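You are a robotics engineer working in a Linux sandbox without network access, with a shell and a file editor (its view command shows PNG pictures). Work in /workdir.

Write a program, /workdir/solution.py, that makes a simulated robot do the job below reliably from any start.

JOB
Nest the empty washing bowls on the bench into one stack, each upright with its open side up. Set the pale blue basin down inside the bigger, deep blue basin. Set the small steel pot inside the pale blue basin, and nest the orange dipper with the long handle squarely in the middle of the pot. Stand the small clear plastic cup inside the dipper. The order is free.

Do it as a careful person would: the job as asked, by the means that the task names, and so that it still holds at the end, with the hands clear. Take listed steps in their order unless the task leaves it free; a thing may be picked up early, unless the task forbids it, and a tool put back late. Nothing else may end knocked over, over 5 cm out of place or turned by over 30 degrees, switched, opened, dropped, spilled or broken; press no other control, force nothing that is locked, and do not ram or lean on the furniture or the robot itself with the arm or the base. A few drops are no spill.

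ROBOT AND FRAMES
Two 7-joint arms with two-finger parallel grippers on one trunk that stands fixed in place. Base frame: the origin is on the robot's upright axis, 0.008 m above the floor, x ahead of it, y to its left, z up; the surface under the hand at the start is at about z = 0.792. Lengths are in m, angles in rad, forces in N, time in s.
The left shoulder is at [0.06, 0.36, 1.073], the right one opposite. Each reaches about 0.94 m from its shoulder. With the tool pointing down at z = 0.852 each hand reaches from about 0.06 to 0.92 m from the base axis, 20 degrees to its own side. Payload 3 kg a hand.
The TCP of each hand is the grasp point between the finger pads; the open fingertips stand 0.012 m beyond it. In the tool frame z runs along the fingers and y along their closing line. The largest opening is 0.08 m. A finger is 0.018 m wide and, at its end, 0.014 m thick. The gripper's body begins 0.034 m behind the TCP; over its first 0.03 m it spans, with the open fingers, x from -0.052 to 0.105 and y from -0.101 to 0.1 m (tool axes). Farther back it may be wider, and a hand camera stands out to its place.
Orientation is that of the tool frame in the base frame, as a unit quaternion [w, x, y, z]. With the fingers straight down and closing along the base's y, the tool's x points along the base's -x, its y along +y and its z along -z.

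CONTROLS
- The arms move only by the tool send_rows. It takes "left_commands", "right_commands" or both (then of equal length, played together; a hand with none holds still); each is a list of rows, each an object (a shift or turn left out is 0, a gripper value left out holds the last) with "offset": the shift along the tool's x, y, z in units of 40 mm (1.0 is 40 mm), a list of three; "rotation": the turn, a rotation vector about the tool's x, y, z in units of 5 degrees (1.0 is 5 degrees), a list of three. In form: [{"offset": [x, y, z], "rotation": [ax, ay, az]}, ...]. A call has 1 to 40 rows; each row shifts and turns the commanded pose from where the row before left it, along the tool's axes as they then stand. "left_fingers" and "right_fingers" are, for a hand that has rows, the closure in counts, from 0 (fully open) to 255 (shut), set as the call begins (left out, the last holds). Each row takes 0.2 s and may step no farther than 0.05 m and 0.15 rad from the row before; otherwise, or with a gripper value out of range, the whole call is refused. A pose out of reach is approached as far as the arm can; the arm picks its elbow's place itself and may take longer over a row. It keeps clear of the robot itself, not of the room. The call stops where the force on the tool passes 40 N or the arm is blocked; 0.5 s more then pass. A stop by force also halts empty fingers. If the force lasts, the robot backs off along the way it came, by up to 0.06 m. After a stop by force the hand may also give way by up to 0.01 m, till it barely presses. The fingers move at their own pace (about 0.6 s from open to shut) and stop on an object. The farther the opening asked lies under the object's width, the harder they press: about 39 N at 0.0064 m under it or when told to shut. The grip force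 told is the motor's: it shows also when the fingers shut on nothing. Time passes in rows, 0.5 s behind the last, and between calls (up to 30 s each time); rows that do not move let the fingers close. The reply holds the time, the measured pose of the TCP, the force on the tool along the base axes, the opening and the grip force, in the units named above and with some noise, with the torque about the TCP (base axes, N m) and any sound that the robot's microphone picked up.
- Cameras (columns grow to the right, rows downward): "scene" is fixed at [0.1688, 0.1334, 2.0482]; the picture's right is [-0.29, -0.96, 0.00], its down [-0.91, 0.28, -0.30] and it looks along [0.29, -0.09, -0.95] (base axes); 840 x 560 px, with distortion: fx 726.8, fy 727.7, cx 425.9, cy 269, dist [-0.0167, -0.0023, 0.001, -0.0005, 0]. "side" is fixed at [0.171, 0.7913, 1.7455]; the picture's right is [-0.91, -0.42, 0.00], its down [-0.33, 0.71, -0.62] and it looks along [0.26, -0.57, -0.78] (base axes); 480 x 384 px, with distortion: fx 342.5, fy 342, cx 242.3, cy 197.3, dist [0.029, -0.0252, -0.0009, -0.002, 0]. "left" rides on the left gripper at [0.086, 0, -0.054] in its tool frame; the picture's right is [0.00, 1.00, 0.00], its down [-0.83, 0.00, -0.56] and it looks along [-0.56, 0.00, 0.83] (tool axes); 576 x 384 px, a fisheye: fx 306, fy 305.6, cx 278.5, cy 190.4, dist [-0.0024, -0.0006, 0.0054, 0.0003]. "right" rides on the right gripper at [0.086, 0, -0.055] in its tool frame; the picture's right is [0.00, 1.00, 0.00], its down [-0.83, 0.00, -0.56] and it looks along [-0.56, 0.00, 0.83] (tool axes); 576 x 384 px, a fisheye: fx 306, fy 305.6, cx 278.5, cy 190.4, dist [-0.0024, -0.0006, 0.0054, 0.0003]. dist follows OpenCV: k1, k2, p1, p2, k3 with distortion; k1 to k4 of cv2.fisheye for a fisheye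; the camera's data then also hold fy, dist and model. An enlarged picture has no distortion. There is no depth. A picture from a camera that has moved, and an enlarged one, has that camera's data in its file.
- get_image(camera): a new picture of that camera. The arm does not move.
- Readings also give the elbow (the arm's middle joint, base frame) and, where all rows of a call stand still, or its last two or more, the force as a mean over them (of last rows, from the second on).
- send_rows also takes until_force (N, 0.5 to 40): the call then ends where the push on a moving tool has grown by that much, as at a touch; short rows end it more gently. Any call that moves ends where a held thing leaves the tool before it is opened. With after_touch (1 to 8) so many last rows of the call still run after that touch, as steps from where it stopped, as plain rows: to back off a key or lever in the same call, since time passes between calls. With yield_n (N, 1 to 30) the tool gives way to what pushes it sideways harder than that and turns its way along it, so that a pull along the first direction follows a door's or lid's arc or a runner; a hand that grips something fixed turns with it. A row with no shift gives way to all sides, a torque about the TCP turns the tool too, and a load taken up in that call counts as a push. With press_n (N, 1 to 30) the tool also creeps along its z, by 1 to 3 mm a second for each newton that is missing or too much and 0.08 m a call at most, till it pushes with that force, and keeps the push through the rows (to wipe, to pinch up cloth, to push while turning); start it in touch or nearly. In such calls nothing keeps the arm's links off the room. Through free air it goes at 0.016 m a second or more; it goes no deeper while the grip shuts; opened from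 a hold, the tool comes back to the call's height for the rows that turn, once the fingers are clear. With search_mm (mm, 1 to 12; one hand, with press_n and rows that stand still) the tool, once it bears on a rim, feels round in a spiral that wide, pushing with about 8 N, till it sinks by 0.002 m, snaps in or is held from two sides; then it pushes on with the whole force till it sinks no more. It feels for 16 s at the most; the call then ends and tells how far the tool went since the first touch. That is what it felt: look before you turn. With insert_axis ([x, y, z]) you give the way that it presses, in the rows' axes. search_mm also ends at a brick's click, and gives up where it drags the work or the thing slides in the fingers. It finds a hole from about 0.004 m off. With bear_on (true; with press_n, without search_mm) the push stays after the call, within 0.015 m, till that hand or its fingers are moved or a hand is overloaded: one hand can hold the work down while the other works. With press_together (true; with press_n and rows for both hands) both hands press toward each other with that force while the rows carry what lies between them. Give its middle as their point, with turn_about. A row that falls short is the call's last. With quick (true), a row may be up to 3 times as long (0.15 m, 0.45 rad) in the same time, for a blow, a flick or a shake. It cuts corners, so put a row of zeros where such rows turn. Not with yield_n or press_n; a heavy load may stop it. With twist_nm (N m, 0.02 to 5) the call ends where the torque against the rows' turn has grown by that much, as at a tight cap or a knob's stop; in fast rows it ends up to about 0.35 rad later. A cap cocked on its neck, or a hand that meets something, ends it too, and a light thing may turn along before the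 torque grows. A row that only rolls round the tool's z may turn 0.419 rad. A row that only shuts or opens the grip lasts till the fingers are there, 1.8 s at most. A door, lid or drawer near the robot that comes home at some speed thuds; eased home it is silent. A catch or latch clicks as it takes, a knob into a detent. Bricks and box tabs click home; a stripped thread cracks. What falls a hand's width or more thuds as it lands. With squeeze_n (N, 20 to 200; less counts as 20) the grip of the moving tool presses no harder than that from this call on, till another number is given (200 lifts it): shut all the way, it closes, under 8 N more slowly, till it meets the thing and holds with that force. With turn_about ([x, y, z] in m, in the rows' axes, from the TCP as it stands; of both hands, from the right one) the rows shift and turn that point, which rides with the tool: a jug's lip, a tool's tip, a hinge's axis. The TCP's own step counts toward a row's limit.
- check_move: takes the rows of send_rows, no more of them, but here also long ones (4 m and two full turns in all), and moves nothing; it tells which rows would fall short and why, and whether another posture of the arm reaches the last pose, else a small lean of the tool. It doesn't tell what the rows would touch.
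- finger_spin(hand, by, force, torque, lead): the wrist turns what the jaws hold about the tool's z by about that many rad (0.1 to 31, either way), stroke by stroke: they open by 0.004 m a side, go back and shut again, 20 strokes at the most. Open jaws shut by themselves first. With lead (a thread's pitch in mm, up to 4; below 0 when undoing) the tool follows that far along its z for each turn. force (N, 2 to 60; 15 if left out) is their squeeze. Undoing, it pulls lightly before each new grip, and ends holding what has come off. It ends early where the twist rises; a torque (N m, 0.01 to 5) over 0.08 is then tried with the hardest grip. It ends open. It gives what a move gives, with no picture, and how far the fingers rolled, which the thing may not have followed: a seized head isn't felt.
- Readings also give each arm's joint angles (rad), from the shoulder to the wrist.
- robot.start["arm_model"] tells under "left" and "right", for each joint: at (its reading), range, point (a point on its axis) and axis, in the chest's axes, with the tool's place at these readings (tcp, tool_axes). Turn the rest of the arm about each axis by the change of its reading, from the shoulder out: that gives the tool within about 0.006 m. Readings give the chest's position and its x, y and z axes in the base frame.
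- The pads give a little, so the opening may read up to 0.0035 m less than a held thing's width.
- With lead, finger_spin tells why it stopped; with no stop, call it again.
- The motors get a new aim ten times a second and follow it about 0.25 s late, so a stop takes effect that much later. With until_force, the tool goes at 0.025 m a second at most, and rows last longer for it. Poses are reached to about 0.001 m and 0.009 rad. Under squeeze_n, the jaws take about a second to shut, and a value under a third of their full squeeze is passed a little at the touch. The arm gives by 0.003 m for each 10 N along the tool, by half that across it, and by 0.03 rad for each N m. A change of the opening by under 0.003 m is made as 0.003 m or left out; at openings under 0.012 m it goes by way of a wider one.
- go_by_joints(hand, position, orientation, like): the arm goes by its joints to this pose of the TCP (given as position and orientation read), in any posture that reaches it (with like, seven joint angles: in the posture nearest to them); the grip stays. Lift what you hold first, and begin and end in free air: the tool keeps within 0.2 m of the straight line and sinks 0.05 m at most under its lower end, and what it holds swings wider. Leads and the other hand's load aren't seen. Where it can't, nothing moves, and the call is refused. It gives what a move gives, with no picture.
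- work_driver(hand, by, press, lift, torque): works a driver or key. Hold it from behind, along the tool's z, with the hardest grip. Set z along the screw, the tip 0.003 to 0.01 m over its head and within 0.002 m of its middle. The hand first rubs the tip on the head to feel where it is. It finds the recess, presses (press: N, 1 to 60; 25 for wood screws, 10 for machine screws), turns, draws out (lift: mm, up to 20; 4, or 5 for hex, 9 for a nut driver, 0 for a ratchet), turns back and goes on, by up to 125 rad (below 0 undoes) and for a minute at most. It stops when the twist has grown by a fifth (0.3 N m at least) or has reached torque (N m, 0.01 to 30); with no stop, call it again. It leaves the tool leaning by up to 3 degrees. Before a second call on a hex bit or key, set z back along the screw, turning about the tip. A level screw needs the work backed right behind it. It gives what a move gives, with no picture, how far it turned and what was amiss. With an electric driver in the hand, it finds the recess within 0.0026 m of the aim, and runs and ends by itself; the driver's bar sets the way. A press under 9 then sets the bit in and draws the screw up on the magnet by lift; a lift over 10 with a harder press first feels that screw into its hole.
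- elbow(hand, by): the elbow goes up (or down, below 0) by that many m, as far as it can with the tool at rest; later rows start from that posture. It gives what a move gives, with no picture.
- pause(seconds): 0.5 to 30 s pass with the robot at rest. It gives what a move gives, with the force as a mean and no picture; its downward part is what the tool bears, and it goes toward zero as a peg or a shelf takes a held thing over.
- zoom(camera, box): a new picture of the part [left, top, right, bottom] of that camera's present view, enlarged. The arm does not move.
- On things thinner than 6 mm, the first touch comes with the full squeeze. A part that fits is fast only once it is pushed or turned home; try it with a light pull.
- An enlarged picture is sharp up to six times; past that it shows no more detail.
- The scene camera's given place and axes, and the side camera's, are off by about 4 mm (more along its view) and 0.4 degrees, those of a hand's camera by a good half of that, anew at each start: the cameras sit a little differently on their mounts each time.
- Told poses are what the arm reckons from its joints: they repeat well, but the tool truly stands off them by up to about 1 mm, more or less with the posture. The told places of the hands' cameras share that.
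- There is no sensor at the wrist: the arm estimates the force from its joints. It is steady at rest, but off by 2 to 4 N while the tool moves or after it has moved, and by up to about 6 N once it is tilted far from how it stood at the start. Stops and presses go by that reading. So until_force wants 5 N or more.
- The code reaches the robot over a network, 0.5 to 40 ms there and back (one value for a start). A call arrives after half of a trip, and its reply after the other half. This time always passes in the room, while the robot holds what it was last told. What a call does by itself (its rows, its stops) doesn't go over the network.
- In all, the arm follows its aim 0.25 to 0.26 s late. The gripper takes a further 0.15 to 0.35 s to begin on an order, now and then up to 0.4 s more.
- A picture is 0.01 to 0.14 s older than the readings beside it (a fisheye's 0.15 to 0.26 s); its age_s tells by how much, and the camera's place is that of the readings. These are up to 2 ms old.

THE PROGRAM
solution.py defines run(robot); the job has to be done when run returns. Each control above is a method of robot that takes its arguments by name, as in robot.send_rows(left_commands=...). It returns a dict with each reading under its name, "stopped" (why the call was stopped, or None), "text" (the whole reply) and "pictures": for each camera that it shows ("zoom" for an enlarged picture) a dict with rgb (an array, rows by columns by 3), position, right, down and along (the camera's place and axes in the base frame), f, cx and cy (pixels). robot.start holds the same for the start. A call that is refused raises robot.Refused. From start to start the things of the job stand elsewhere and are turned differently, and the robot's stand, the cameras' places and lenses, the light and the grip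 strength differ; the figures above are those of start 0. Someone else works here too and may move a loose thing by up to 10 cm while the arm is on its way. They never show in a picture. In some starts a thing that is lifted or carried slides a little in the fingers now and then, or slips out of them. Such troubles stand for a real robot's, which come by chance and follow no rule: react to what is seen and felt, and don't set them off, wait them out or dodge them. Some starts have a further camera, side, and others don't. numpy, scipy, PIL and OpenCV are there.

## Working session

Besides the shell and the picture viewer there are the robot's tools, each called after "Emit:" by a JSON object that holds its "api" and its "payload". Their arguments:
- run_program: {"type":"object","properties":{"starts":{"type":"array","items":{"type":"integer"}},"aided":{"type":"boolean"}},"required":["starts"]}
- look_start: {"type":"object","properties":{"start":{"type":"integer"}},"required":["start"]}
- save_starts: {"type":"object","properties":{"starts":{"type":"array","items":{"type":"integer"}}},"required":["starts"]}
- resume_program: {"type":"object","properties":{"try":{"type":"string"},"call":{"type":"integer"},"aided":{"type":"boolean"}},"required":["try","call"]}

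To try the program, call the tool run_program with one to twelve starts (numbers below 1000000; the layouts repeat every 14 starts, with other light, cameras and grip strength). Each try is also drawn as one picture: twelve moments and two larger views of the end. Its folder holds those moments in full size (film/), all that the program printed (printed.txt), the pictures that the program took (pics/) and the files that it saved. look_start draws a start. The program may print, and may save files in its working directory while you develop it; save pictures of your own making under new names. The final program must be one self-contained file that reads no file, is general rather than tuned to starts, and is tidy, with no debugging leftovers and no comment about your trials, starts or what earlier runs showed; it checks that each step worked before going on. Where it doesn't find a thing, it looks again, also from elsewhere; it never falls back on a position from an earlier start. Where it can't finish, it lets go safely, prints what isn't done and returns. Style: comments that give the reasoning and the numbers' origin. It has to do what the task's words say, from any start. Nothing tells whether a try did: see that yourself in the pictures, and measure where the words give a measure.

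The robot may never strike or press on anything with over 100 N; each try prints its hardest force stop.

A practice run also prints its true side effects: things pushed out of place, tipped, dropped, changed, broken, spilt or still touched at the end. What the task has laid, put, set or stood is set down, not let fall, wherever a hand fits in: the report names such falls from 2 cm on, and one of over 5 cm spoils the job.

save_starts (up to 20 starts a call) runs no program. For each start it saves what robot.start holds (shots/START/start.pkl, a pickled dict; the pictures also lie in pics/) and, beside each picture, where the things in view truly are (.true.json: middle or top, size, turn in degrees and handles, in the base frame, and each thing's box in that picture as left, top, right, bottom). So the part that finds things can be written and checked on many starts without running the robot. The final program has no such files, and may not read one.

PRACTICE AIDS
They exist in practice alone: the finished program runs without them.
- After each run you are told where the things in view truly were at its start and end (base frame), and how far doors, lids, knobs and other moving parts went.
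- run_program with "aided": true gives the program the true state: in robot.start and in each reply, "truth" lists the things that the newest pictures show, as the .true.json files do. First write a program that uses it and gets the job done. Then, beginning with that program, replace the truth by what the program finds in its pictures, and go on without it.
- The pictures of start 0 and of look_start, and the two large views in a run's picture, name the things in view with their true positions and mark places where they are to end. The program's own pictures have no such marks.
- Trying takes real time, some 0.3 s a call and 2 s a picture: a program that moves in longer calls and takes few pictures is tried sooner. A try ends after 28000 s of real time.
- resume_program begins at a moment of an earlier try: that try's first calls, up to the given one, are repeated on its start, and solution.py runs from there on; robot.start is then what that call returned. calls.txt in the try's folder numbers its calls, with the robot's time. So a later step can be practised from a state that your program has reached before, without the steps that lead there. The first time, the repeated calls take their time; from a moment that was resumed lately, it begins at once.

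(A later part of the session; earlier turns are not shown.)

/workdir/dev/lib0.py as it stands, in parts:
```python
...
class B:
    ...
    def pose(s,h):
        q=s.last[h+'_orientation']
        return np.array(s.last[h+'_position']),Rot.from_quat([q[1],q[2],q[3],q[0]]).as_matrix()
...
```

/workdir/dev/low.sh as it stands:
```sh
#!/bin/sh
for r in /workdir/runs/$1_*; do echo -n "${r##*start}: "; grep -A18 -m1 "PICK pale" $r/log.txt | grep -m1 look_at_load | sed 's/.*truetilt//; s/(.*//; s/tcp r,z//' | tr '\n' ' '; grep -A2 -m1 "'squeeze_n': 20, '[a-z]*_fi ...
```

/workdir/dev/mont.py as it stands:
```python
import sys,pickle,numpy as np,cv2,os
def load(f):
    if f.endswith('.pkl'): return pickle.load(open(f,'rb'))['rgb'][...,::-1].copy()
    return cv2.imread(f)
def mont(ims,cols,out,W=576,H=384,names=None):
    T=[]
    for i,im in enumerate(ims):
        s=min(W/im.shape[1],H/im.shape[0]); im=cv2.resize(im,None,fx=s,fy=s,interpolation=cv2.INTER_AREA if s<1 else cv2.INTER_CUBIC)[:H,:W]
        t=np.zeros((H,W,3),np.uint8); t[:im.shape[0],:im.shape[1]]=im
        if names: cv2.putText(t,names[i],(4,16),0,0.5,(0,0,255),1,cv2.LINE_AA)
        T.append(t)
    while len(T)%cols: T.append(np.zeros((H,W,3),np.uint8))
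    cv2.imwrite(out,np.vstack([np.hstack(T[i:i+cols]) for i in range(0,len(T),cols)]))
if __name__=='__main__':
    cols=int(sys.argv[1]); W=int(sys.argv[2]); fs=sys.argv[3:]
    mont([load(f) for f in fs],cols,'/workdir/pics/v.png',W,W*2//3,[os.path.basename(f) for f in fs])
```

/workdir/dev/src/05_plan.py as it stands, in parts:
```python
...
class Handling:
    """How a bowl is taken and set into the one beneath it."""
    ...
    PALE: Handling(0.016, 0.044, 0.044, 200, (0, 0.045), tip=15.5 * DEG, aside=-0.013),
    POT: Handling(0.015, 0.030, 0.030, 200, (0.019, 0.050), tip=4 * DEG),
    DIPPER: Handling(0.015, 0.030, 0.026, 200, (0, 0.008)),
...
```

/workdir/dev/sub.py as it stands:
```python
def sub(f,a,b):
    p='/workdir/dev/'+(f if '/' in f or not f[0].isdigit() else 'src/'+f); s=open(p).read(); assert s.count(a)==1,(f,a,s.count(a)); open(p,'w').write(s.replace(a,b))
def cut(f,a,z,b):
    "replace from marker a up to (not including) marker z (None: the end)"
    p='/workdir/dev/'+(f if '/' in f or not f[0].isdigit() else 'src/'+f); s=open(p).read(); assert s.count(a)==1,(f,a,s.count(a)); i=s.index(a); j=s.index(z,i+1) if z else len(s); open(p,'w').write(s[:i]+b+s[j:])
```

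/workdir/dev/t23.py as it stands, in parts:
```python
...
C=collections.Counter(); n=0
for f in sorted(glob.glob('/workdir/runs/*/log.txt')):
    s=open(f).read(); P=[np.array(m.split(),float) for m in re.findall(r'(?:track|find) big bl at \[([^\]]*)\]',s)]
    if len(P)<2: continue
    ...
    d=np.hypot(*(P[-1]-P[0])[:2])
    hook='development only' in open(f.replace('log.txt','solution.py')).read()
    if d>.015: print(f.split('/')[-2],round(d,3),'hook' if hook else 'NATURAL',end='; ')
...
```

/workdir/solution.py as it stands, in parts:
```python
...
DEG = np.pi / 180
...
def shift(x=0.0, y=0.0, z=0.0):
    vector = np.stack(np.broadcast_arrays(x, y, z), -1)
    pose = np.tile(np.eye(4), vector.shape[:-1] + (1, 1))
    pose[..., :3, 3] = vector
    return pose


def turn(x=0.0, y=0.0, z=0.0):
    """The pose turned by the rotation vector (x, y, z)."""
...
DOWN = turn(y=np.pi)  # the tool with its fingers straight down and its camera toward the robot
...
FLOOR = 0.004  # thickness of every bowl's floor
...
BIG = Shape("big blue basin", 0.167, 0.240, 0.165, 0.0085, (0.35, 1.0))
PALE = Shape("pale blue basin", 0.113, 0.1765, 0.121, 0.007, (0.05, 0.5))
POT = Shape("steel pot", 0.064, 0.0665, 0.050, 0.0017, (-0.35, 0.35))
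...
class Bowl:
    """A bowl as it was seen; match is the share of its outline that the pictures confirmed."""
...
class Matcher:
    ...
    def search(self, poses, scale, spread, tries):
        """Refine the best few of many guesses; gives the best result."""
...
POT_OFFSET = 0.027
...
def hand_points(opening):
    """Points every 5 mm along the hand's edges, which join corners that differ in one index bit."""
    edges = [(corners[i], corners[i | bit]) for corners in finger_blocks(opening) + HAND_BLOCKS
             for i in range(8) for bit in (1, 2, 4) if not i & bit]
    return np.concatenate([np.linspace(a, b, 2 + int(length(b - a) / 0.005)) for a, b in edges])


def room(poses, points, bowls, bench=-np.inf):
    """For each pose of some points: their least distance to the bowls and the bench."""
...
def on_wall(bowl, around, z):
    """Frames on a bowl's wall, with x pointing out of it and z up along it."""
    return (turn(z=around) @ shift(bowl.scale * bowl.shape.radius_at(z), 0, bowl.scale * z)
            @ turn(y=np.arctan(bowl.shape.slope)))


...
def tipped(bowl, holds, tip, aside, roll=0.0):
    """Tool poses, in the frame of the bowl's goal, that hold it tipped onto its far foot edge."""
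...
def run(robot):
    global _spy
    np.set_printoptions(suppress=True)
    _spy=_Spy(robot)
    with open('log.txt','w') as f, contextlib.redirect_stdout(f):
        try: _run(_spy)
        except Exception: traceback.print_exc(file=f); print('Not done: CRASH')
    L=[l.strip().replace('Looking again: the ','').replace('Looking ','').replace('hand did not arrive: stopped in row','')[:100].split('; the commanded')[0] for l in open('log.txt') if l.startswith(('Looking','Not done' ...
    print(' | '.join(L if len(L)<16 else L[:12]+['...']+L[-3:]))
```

View /workdir/runs/047_start86/film.png

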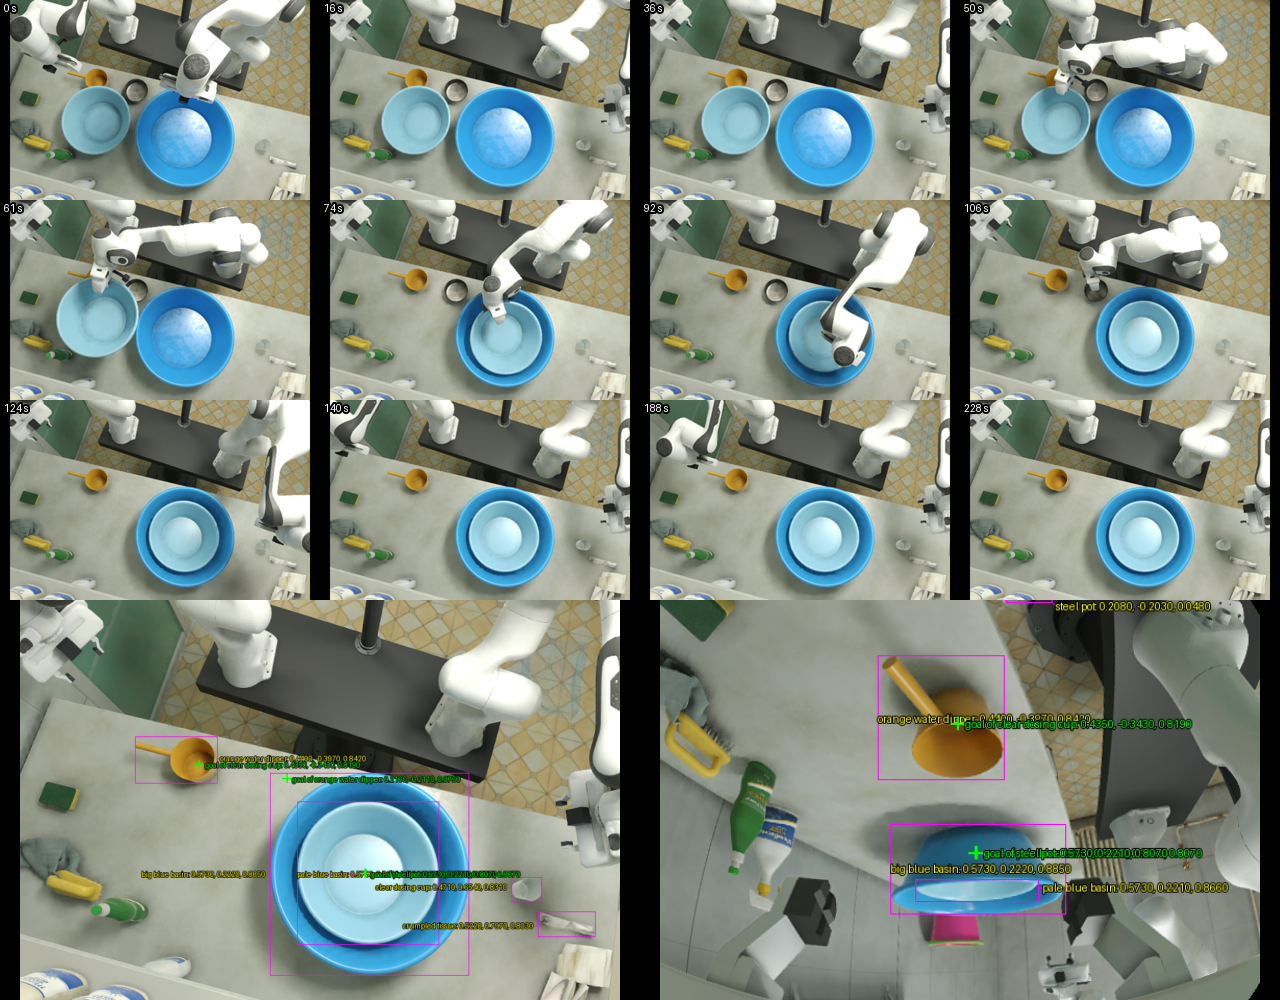

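```bash
cd /workdir/dev && cat > t24.py <<'E'
from ds import *
import re
np.set_printoptions(suppress=True,precision=3,linewidth=200)
big=Bowl(BIG,np.eye(4)); pale=Bowl(PALE,shift(z=FLOOR)); pot=Bowl(POT,shift(-POT_OFFSET,0,2*FLOOR))
for depth in (.015,.02,.025,.028):
    hold=on_wall(pot,0.,POT.height-depth)@turn(z=90*DEG)@DOWN
    print(depth,'self',room(pot.pose@hold[None],hand_points(.03),[pot]),[(t,round(float(room(pot.pose@tipped(pot,hold,t*DEG,0)[None],hand_points(.02),[big,pale])[0]),4)) for t in (0,4,6,8,10)])
for f in sorted(glob.glob('/workdir/runs/*/log.txt')):
    if 'development only' in open(f.replace('log.txt','solution.py')).read(): continue
    L=open(f).read().split('\n'); sh=None
    for i,l in enumerate(L):
        if 'PICK' in l: sh=l.split()[2]; az=re.search(r'az (\S+)',l).group(1); k=1
        if '_fingers\': 255' in l: t0=float(l.split()[1][1:]); p0=np.array(re.search(r'\} \[([^\]]*)\]',l).group(1).split(),float)
        if l.startswith('#') and 'left the tool' in l and sh and k:
            k=0; p=np.array(re.search(r' \[([^\]]*)\]',l).group(1).split(),float); print(f.split('/')[-2],sh,az,'moved',p-p0)
E
python t24.py
```

```text
0.015 self [0.012] [(0, 0.0012), (4, 0.0126), (6, 0.0186), (8, 0.0249), (10, 0.0313)]
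0.02 self [0.012] [(0, -0.0008), (4, 0.0103), (6, 0.0162), (8, 0.0223), (10, 0.0285)]
0.025 self [0.007] [(0, -0.0014), (4, 0.0081), (6, 0.0138), (8, 0.0197), (10, 0.0258)]
0.028 self [0.004] [(0, -0.0009), (4, 0.0067), (6, 0.0123), (8, 0.0182), (10, 0.0242)]
014_start20 dipper -131 moved [0.057 0.214 0.16 ]
021_start38 dipper -131 moved [0.054 0.212 0.153]
022_start33 pot -150 moved [0.011 0.015 0.128]
022_start49 pot -150 moved [-0.001  0.     0.03 ]
022_start49 pot -152 moved [ 0.    -0.001  0.03 ]
022_start49 pot -138 moved [-0.001  0.001  0.031]
022_start49 dipper -58 moved [0.019 0.089 0.061]
034_start33 blue 165 moved [0.042 0.427 0.121]
034_start55 dipper 9 moved [0.018 0.103 0.062]
034_start55 dipper -11 moved [0.036 0.29  0.135]
034_start58 dipper -40 moved [0.022 0.112 0.061]
037_start33 blue 165 moved [0.044 0.426 0.132]
037_start68 cup 0 moved [ 0.026 -0.063  0.152]
041_start69 pot -150 moved [-0.001 -0.001  0.125]
041_start69 dipper 9 moved [0.028 0.177 0.062]
047_start78 dipper -59 moved [0.044 0.174 0.116]
047_start79 pot -150 moved [0.015 0.019 0.146]
047_start84 dipper -58 moved [0.047 0.196 0.151]
047_start85 dipper -136 moved [0.023 0.055 0.083]
047_start86 pot -150 moved [0.014 0.025 0.198]
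```

```bash
cd /workdir/dev && python - <<'E'
from sub import *
sub('05_plan.py','POT: Handling(0.015, 0.030, 0.030, 200, (0.019, 0.050), tip=4 * DEG)','POT: Handling(0.026, 0.030, 0.030, 200, (0.019, 0.050), tip=6 * DEG)')
E
cd ..; dev/build.sh wrap
```

```text
(no output)
```

Emit:
{"api": "run_program", "payload": {"starts": [79,86,69,49], "aided": true}}

```text
start 79: the program ran to its end; ended at 241 s after 156 calls; force stops 0; side effects: none; picture: runs/048_start79/film.png
truly, at the start (base frame, m): pale blue basin middle [0.609, -0.209, 0.865], turned -91.0 degrees; big blue basin middle [0.587, 0.262, 0.888], turned -91.0 degrees; steel pot middle [0.332, -0.068, 0.825], turned -1.0 degrees; orange water dipper middle [0.387, -0.338, 0.845], turned -91.0 degrees; clear dosing cup middle [0.427, 0.679, 0.834], turned -127.0 degrees; green spout cap middle [0.829, -0.342, 1.03], turned -101.0 degrees
truly, at the end (base frame, m): pale blue basin middle [0.591, 0.261, 0.868], turned -31.0 degrees; big blue basin middle [0.587, 0.262, 0.888], turned -91.0 degrees; steel pot middle [0.609, 0.281, 0.833], turned -4.0 degrees; orange water dipper middle [0.583, 0.234, 0.857], turned -118.0 degrees; clear dosing cup middle [0.607, 0.28, 0.85], turned -128.0 degrees; sponge middle [0.571, -0.658, 0.815]; crumpled tissue middle [0.597, 0.684, 0.805], its own corners [[0.604, 0.631, 0.823], [0.587, 0.609, 0.799], [0.603, 0.758, 0.799], [0.61, 0.754, 0.825]], 29% lying open
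truly, parts that move: blue bench drawer slides from 0 (shut) to 330 (open) mm: 0 at the start, 0 to 0 on the way, 0 at the end; green bench drawer slides from 0 (shut) to 330 (open) mm: 0 at the start, 0 to 0 on the way, 0 at the end; yellow bench drawer slides from 0 (shut) to 330 (open) mm: 0 at the start, 0 to 0 on the way, 0 at the end

start 86: the program ran to its end; ended at 275 s after 170 calls; force stops 0; side effects: none; picture: runs/048_start86/film.png
truly, at the start (base frame, m): pale blue basin middle [0.646, -0.243, 0.862], turned -85.0 degrees; big blue basin middle [0.573, 0.222, 0.885], turned -85.0 degrees; steel pot middle [0.413, -0.114, 0.822], turned -85.0 degrees; orange water dipper middle [0.44, -0.397, 0.842], turned -85.0 degrees; clear dosing cup middle [0.471, 0.654, 0.831], turned 90.0 degrees; green spout cap middle [0.88, -0.352, 1.027], turned -95.0 degrees
truly, at the end (base frame, m): pale blue basin middle [0.568, 0.218, 0.866], turned -39.0 degrees; big blue basin middle [0.573, 0.222, 0.885], turned -85.0 degrees; steel pot middle [0.586, 0.237, 0.83], turned -70.0 degrees; orange water dipper middle [0.543, 0.205, 0.854], turned -144.0 degrees; clear dosing cup middle [0.585, 0.235, 0.847], turned 95.0 degrees; crumpled tissue middle [0.522, 0.797, 0.803], its own corners [[0.534, 0.745, 0.82], [0.519, 0.721, 0.796], [0.52, 0.871, 0.796], [0.527, 0.868, 0.822]], 29% lying open
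truly, parts that move: blue bench drawer slides from 0 (shut) to 330 (open) mm: 0 at the start, 0 to 0 on the way, 0 at the end; green bench drawer slides from 0 (shut) to 330 (open) mm: 0 at the start, 0 to 0 on the way, 0 at the end; yellow bench drawer slides from 0 (shut) to 330 (open) mm: 0 at the start, 0 to 0 on the way, 0 at the end

start 69: the program ran to its end; ended at 370 s after 231 calls; force stops 0; side effects: none; picture: runs/048_start69/film.png
truly, at the start (base frame, m): pale blue basin middle [0.593, -0.216, 0.865], turned -94.0 degrees; big blue basin middle [0.598, 0.255, 0.888], turned -94.0 degrees; steel pot middle [0.385, -0.05, 0.825], turned -94.0 degrees; orange water dipper middle [0.472, -0.502, 0.845], turned -21.0 degrees; clear dosing cup middle [0.429, 0.694, 0.834], turned -141.0 degrees; green spout cap middle [0.805, -0.362, 1.03], turned -104.0 degrees; body wash bottle middle [0.86, -0.323, 1.549], turned -94.0 degrees; washing-up liquid middle [0.805, -0.362, 0.911], turned -104.0 degrees; body wash bottle middle [0.865, -0.235, 1.549], turned -93.0 degrees
truly, at the end (base frame, m): pale blue basin middle [0.602, 0.255, 0.868], turned -65.0 degrees; big blue basin middle [0.598, 0.255, 0.888], turned -94.0 degrees; steel pot middle [0.62, 0.275, 0.833], turned -79.0 degrees; orange water dipper middle [0.58, 0.239, 0.857], turned -138.0 degrees; clear dosing cup middle [0.619, 0.274, 0.85], turned -144.0 degrees; sponge middle [0.529, -0.662, 0.815]
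truly, parts that move: green bench drawer slides from 0 (shut) to 330 (open) mm: 0 at the start, 0 to 0 on the way, 0 at the end; blue bench drawer slides from 0 (shut) to 330 (open) mm: 0 at the start, 0 to 0 on the way, 0 at the end; spray bottle trigger turns from 0 (shut) to 20 (open) degrees: -0 at the start, -0 to -0 on the way, -0 at the end
#139 FELL dipper tilt 30 r 0.55 up 0.04 m 0.70  err [-0.3 -0.7  0. ] | clear cup is not where it was

start 49: the program ran to its end; ended at 263 s after 162 calls; force stops 0; side effects: none; picture: runs/048_start49/film.png
truly, at the start (base frame, m): pale blue basin middle [0.64, -0.316, 0.868], turned -87.0 degrees; big blue basin middle [0.588, 0.152, 0.891], turned -87.0 degrees; steel pot middle [0.413, -0.177, 0.828], turned -87.0 degrees; orange water dipper middle [0.426, -0.46, 0.848], turned -87.0 degrees; clear dosing cup middle [0.532, 0.498, 0.837], turned 132.0 degrees; green spout cap middle [0.868, -0.436, 1.033], turned -97.0 degrees
truly, at the end (base frame, m): pale blue basin middle [0.593, 0.155, 0.871], turned -41.0 degrees; big blue basin middle [0.588, 0.152, 0.891], turned -87.0 degrees; steel pot middle [0.611, 0.175, 0.836], turned -84.0 degrees; orange water dipper middle [0.567, 0.145, 0.86], turned -145.0 degrees; clear dosing cup middle [0.61, 0.18, 0.853], turned 98.0 degrees; crumpled tissue middle [0.563, 0.73, 0.808], its own corners [[0.573, 0.677, 0.826], [0.557, 0.654, 0.802], [0.565, 0.803, 0.802], [0.572, 0.801, 0.828]], 29% lying open
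truly, parts that move: yellow bench drawer slides from 0 (shut) to 330 (open) mm: 0 at the start, 0 to 0 on the way, 0 at the end
```

```bash
cd /workdir; for s in 79 86 69 49; do echo == $s; grep -A24 -m1 "PICK steel" runs/048_start$s/log.txt | grep  "look_at_load\|until" | sed "s/the force on the tool changed.*/TOUCH/; s/  */ /g; s/ J \[.*//" | cut -c1-150 | head -4; done; grep -n "search_fallen\|find " runs/048_start86/log.txt | cut -c1-140
```

```text
== 79
#72 t107.5 l n13 {'until_force': 6} [ 0.276 -0.1 0.825] F [0.8, 0.7, 0.7] op 0.0299 0.1
 look_at_load steel at [ 0.333 -0.071 0.83 ] tilt 1.6 s 0.981 m 0.64 | err [0.5 0.9 1.2] truetilt 0 tcp r,z 0.0638 0.0262 (0.2s)
 look_at_load steel at [0.609 0.28 1. ] tilt 1.1 s 0.981 m 0.62 | err [1.4 1.3 2.5] truetilt 2 tcp r,z 0.0633 0.0255 (0.2s)
#82 t122.2 l n7 {'until_force': 6} [0.556 0.251 0.845] F [-0.3, 0.9, -0.3] op 0.0029 32.9 STOP stopped in row 7 (left hand): TOUCH
== 86
#82 t135.0 l n13 {'until_force': 6} [ 0.356 -0.145 0.82 ] F [-1.0, 0.9, 1.5] op 0.0302 0.0
 look_at_load steel at [ 0.412 -0.115 0.826] tilt 2.0 s 0.983 m 0.61 | err [ 1.7 1.7 -0.7] truetilt 1 tcp r,z 0.0635 0.0258 (0.2s)
 look_at_load steel at [0.582 0.238 0.998] tilt 0.7 s 0.983 m 0.63 | err [0.3 1.4 1.5] truetilt 1 tcp r,z 0.0628 0.0237 (0.2s)
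#92 t149.6 l n7 {'until_force': 6} [0.543 0.196 0.84 ] F [-1.0, 1.0, 0.5] op 0.003 43.0 STOP stopped in row 7 (left hand): TOUCH
== 69
#75 t113.1 l n13 {'until_force': 6} [ 0.328 -0.081 0.826] F [-0.6, 0.0, 0.6] op 0.0297 0.0
 look_at_load steel at [ 0.382 -0.046 0.83 ] tilt 1.6 s 0.986 m 0.59 | err [1.1 0.4 1.1] truetilt 0 tcp r,z 0.0642 0.0264 (0.2s)
 look_at_load steel at [0.619 0.275 0.999] tilt 0.8 s 0.986 m 0.59 | err [1.3 1.1 1.3] truetilt 2 tcp r,z 0.0637 0.0262 (0.2s)
#85 t127.8 l n7 {'until_force': 6} [0.577 0.232 0.843] F [-0.6, 0.3, 3.6] op 0.0041 37.4
== 49
#73 t117.1 l n13 {'until_force': 6} [ 0.356 -0.209 0.828] F [0.9, -0.1, 2.1] op 0.03 0.0
 look_at_load steel at [ 0.413 -0.176 0.833] tilt 1.9 s 0.993 m 0.60 | err [3.1 0.1 1.4] truetilt 1 tcp r,z 0.0643 0.0261 (0.2s)
 look_at_load steel at [0.61 0.176 1.001] tilt 1.4 s 0.993 m 0.60 | err [ 3.4 0.2 -0.8] truetilt 1 tcp r,z 0.0646 0.0277 (0.2s)
#83 t132.1 l n7 {'until_force': 6} [0.56 0.143 0.849] F [0.4, -0.6, 1.1] op 0.0028 43.7 STOP stopped in row 7 (left hand): TOUCH
14:    find big bl at [0.569 0.219 0.798] tilt 0.0 s 0.997 m 0.79 | err [-3.9 -2.7  1.8] truetilt 0 bench 0.7978 (0.8s)
16:    find pale b at [ 0.643 -0.244  0.798] tilt 0.0 s 0.990 m 0.72 | err [-3.  -1.2  1.1] truetilt 0 bench 0.7977 (0.7s)
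18:    find steel  at [ 0.41  -0.117  0.797] tilt 0.0 s 0.983 m 0.71 | err [-3.1 -2.6  1.3] truetilt 0 bench 0.7976 (1.2s)
20:    find orange at [ 0.433 -0.345  0.798] tilt 0.0 s 0.990 m 0.69 | err [-2.2 -0.3  1.9] truetilt 0 bench 0.7977 (1.2s)
22:    find none bench 0.7977 (1.3s)
33:    search_fallen clear  at [0.47  0.652 0.797] tilt 0.0 s 0.969 m 0.60 | err [-1.4 -1.8  0.6] truetilt 0 (11.1s)
```

```bash
cd /workdir && ls && cat dev/build.sh && wc -l dev/src/*.py && cat dev/src/01_head.py dev/src/02*.py
```

```text
dev
pics
runs
shots
solution.py
start0
#!/bin/sh
# build.sh [dev] : concatenates the parts into solution.py
cd /workdir; cat dev/src/*.py > solution.py; for f in "$@"; do cat dev/$f.py >> solution.py; done; python -c "import ast;ast.parse(open('solution.py').read())"
   84 dev/src/01_head.py
  176 dev/src/02_shapes.py
  401 dev/src/03_vision.py
  144 dev/src/04_arm.py
  239 dev/src/05_plan.py
  398 dev/src/06_job.py
 1442 total
"""Nest five washing bowls into one stack: big basin, pale basin, steel pot, dipper, clear cup.

Every bowl is modelled as a thin cone with a floor and a rim. The hand cameras find a bowl by
matching that model's outline to the edges in their pictures: on the bench, in the fingers and
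in the stack. Each bowl is pinched by its wall, carried over, lowered until it touches and let
go. After every step the program looks at what really happened and goes on from there.
"""
import itertools
from dataclasses import dataclass, replace

import cv2
import numpy as np
from scipy.spatial import ConvexHull
from scipy.spatial.transform import Rotation

DEG = np.pi / 180
UP = np.array([0.0, 0.0, 1.0])


# ---------------------------------------------------------------------------------------------
# Poses are 4 x 4 matrices. The helpers also take arrays of arguments and give arrays of poses.
# ---------------------------------------------------------------------------------------------

def shift(x=0.0, y=0.0, z=0.0):
    vector = np.stack(np.broadcast_arrays(x, y, z), -1)
    pose = np.tile(np.eye(4), vector.shape[:-1] + (1, 1))
    pose[..., :3, 3] = vector
    return pose


def turn(x=0.0, y=0.0, z=0.0):
    """The pose turned by the rotation vector (x, y, z)."""
    vector = np.stack(np.broadcast_arrays(x, y, z), -1).astype(float)
    pose = np.tile(np.eye(4), vector.shape[:-1] + (1, 1))
    matrices = Rotation.from_rotvec(vector.reshape(-1, 3)).as_matrix()
    pose[..., :3, :3] = matrices.reshape(vector.shape[:-1] + (3, 3))
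    return pose


def inverse(pose):
    return np.linalg.inv(pose)


def apply(pose, points):
    return points @ np.swapaxes(pose[..., :3, :3], -1, -2) + pose[..., None, :3, 3]


def unit(vectors):
    return vectors / (np.linalg.norm(vectors, axis=-1, keepdims=True) + 1e-12)


def heading(vector):
    return np.arctan2(vector[..., 1], vector[..., 0])


def level(vector):
    return vector * (1, 1, 0)


def length(vector):
    return np.linalg.norm(vector, axis=-1)


def wrap(angle):
    return (angle + np.pi) % (2 * np.pi) - np.pi


def turn_between(a, b):
    """Rotation vector from pose a to pose b, in a's axes."""
    return Rotation.from_matrix(a[:3, :3].T @ b[:3, :3]).as_rotvec()


def at_height(pose, z):
    return shift(z=z - pose[..., 2, 3]) @ pose


def ring(radius, z, count):
    angles = np.arange(count) * 2 * np.pi / count
    return np.stack([radius * np.cos(angles), radius * np.sin(angles), np.full(count, z)], -1)


DOWN = turn(y=np.pi)  # the tool with its fingers straight down and its camera toward the robot


# ---------------------------------------------------------------------------------------------
# The bowls. A bowl's frame has its origin under the middle of its floor, z toward the opening
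# and x along the handle. Only the proportions are taken from here; the cameras measure the size.
# ---------------------------------------------------------------------------------------------

FLOOR = 0.004  # thickness of every bowl's floor
WALL = 0.003  # and of its wall


@dataclass(frozen=True)
class Shape:
    name: str
    foot: float  # radius of the wall's middle at the foot
    rim: float  # radius of the rim's middle line
    height: float  # height of that line
    lip: float  # half the rim's thickness; the basins' rims are rolled
    blueness: tuple = None  # range of (blue - red) / (blue + red), wide enough for any colour cast
    handle: tuple = None  # its root, its tip and its radius
    clear: bool = False

    @property
    def slope(self):
        """The rim is flush with the wall's inside."""
        return (self.rim - self.lip + WALL / 2 - self.foot) / self.height

    def radius_at(self, z):
        return self.foot + self.slope * z


BIG = Shape("big blue basin", 0.167, 0.240, 0.165, 0.0085, (0.35, 1.0))
PALE = Shape("pale blue basin", 0.113, 0.1765, 0.121, 0.007, (0.05, 0.5))
POT = Shape("steel pot", 0.064, 0.0665, 0.050, 0.0017, (-0.35, 0.35))
DIPPER = Shape("orange dipper", 0.048, 0.0615, 0.0845, 0.0015, (-1.0, -0.3),
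               handle=((0.061, 0, 0.075), (0.170, 0, 0.082), 0.009))
CUP = Shape("clear cup", 0.0218, 0.0297, 0.0695, 0.001, clear=True)
ORDER = (BIG, PALE, POT, DIPPER, CUP)


def beneath(shape):
    return ORDER[ORDER.index(shape) - 1]


@dataclass(frozen=True, eq=False)
class Bowl:
    """A bowl as it was seen; match is the share of its outline that the pictures confirmed."""
    shape: Shape
    pose: np.ndarray
    scale: float = 1.0
    match: float = 0.0

    @property
    def place(self):
        return self.pose[:3, 3]

    @property
    def middle(self):
        return self.place + self.pose[:3, 2] * self.scale * self.shape.height / 2

    @property
    def marks(self):
        """Its middle and its handle's tip: if these stay, it has not moved."""
        handle = self.shape.handle
        return np.array([self.middle, *(apply(self.pose, np.array(handle[1:2])) if handle else ())])

    def local(self, points):
        return apply(inverse(self.pose), points) / self.scale

    def skin(self, count=72):
        """Points on the outside, count to a ring, in the bowl's own frame."""
        shape = self.shape
        heights = np.linspace(0, shape.height, count // 12, endpoint=False)
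        points = [ring(shape.radius_at(z) + WALL / 2, z, count) for z in heights]
        points.append(ring(shape.rim + shape.lip, shape.height, count))
        if shape.handle:
            root, tip, radius = shape.handle
            points += [middle + ring(radius, 0, 4)[:, ::-1]
                       for middle in np.linspace(root, tip, count // 4)]
        return self.scale * np.concatenate(points)

    def distance(self, points):
        """From each point to the nearest of wall, floor, rim and handle."""
        shape, local = self.shape, self.local(points)
        radius, z = np.hypot(local[..., 0], local[..., 1]), local[..., 2]
        nearest = np.clip((z + (radius - shape.foot) * shape.slope) / (1 + shape.slope ** 2),
                          0, shape.height)
        distances = [np.hypot(radius - shape.radius_at(nearest), z - nearest) - WALL / 2,
                     np.hypot(np.maximum(radius - shape.foot, 0), z - FLOOR / 2) - FLOOR / 2,
                     np.hypot(radius - shape.rim, z - shape.height) - 1.5 * shape.lip]
        if shape.handle:
            root, tip, thickness = shape.handle
            along = np.subtract(tip, root)
            share = np.clip((local - root) @ along / (along @ along), 0, 1)
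            distances.append(length(local - root - share[..., None] * along) - thickness)
        return self.scale * np.min(distances, axis=0)

    def height_under(self, points):
        """For an upright bowl: the height of its inside under each point, 0 beside the bowl."""
        shape = self.shape
        radius = length(level(points - self.place)) / self.scale
        inside = np.clip((radius - shape.foot) / shape.slope, FLOOR, shape.height + shape.lip)
        return (radius < shape.rim + shape.lip) * (self.place[2] + self.scale * inside)


def first_hit(shape, eye, rays):
    """The least t at which eye + t * ray meets the bowl, all in the bowl's frame."""
    ex, ey, ez = np.moveaxis(eye, -1, 0)
    x, y, z = np.moveaxis(rays, -1, 0)
    eye_radius = shape.radius_at(ez)
    a = x * x + y * y - (shape.slope * z) ** 2
    b = ex * x + ey * y - eye_radius * shape.slope * z
    c = ex * ex + ey * ey - eye_radius ** 2
    least = np.full(x.shape, np.inf, np.float32)
    with np.errstate(invalid="ignore", divide="ignore"):
        root = np.sqrt(b * b - a * c)
        for t in ((-b - root) / a, (-b + root) / a):
            height = ez + t * z
            least = np.where((t > 0) & (t < least) & (height > 0) & (height < shape.height),
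                             t, least)
        # The floor is a disc; a flat ring stands in for the rim.
        for height, inner, outer in ((FLOOR / 2, 0, shape.foot),
                                     (shape.height, shape.rim - shape.lip, shape.rim + shape.lip)):
            t = (height - ez) / z
            radius = np.hypot(ex + t * x, ey + t * y)
            least = np.where((t > 0) & (t < least) & (radius >= inner) & (radius < outer), t, least)
    return least


def outline(shape, eyes, count):
    """The edges that a bowl shows to each of the eyes: points, tangents and whether in sight."""
    eye = eyes[:, None, :]
    parts = []

    def tube_edge(middle, along, radius, shows=True):
        parts.append((middle + radius * unit(np.cross(middle - eye, along)), along, shows))

    around = np.cross(UP, ring(1, 0, count))
    rim_shows = foot_shows = True
    if shape.clear:
        # Clear plastic shows little but its silhouette, unless it is seen nearly end on.
        facing = (eye * ring(1, 0, count)).sum(-1) > shape.radius_at(eye[..., 2])
        end_on = np.abs(eye[..., 2]) > 0.6 * length(eye)
        rim_shows = end_on | (facing != (eye[..., 2] > shape.height))
        foot_shows = end_on | (facing != (eye[..., 2] < 0))
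    else:
        parts.append((ring(shape.radius_at(FLOOR) - WALL / 2, FLOOR, count), around, True))
    # The rim's inner edge is left out: it has the bowl's own colour on both sides.
    tube_edge(ring(shape.rim, shape.height, count), around, shape.lip, rim_shows)
    parts.append((ring(shape.foot + WALL / 2, 0.001, count), around, foot_shows))

    # The wall's two contour lines lie where the line of sight grazes the cone.
    grazing = shape.radius_at(eye[..., 2]) / (np.hypot(eye[..., 0], eye[..., 1]) + 1e-9)
    heights = np.linspace(0.1, 0.9, count // (2 if shape.clear else 4)) * (shape.height - shape.lip)
    radii = shape.radius_at(heights) + WALL / 2
    for sign in (-1, 1):
        angle = np.arctan2(eye[..., 1], eye[..., 0]) + sign * np.arccos(np.clip(grazing, -1, 1))
        outward = np.stack([np.cos(angle), np.sin(angle), 0 * angle], -1)
        parts.append((outward * radii[:, None] + UP * heights[:, None],
                      outward * shape.slope + UP, np.abs(grazing) < 1))

    if shape.handle:
        root, tip, radius = shape.handle
        for side in (-radius, radius):
            tube_edge(np.linspace(root, tip, count // 3 + 1)[1:], unit(np.subtract(tip, root)), side)

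    sizes = [(len(eyes), part[0].shape[-2]) for part in parts]
    points, tangents = (
        np.concatenate([np.broadcast_to(part[i], size + (3,)) for part, size in zip(parts, sizes)],
                       1, dtype=np.float32) for i in (0, 1))
    exists = np.concatenate([np.broadcast_to(part[2], size) for part, size in zip(parts, sizes)], 1)
    eye = eye.astype(np.float32)
    rays = points - eye
    # A point is hidden when its own bowl lies more than 5 mm in front of it.
    hidden = (1 - first_hit(shape, eye, rays)) * length(rays) > 0.005
    return points, tangents, exists & (shape.clear | ~hidden)
```

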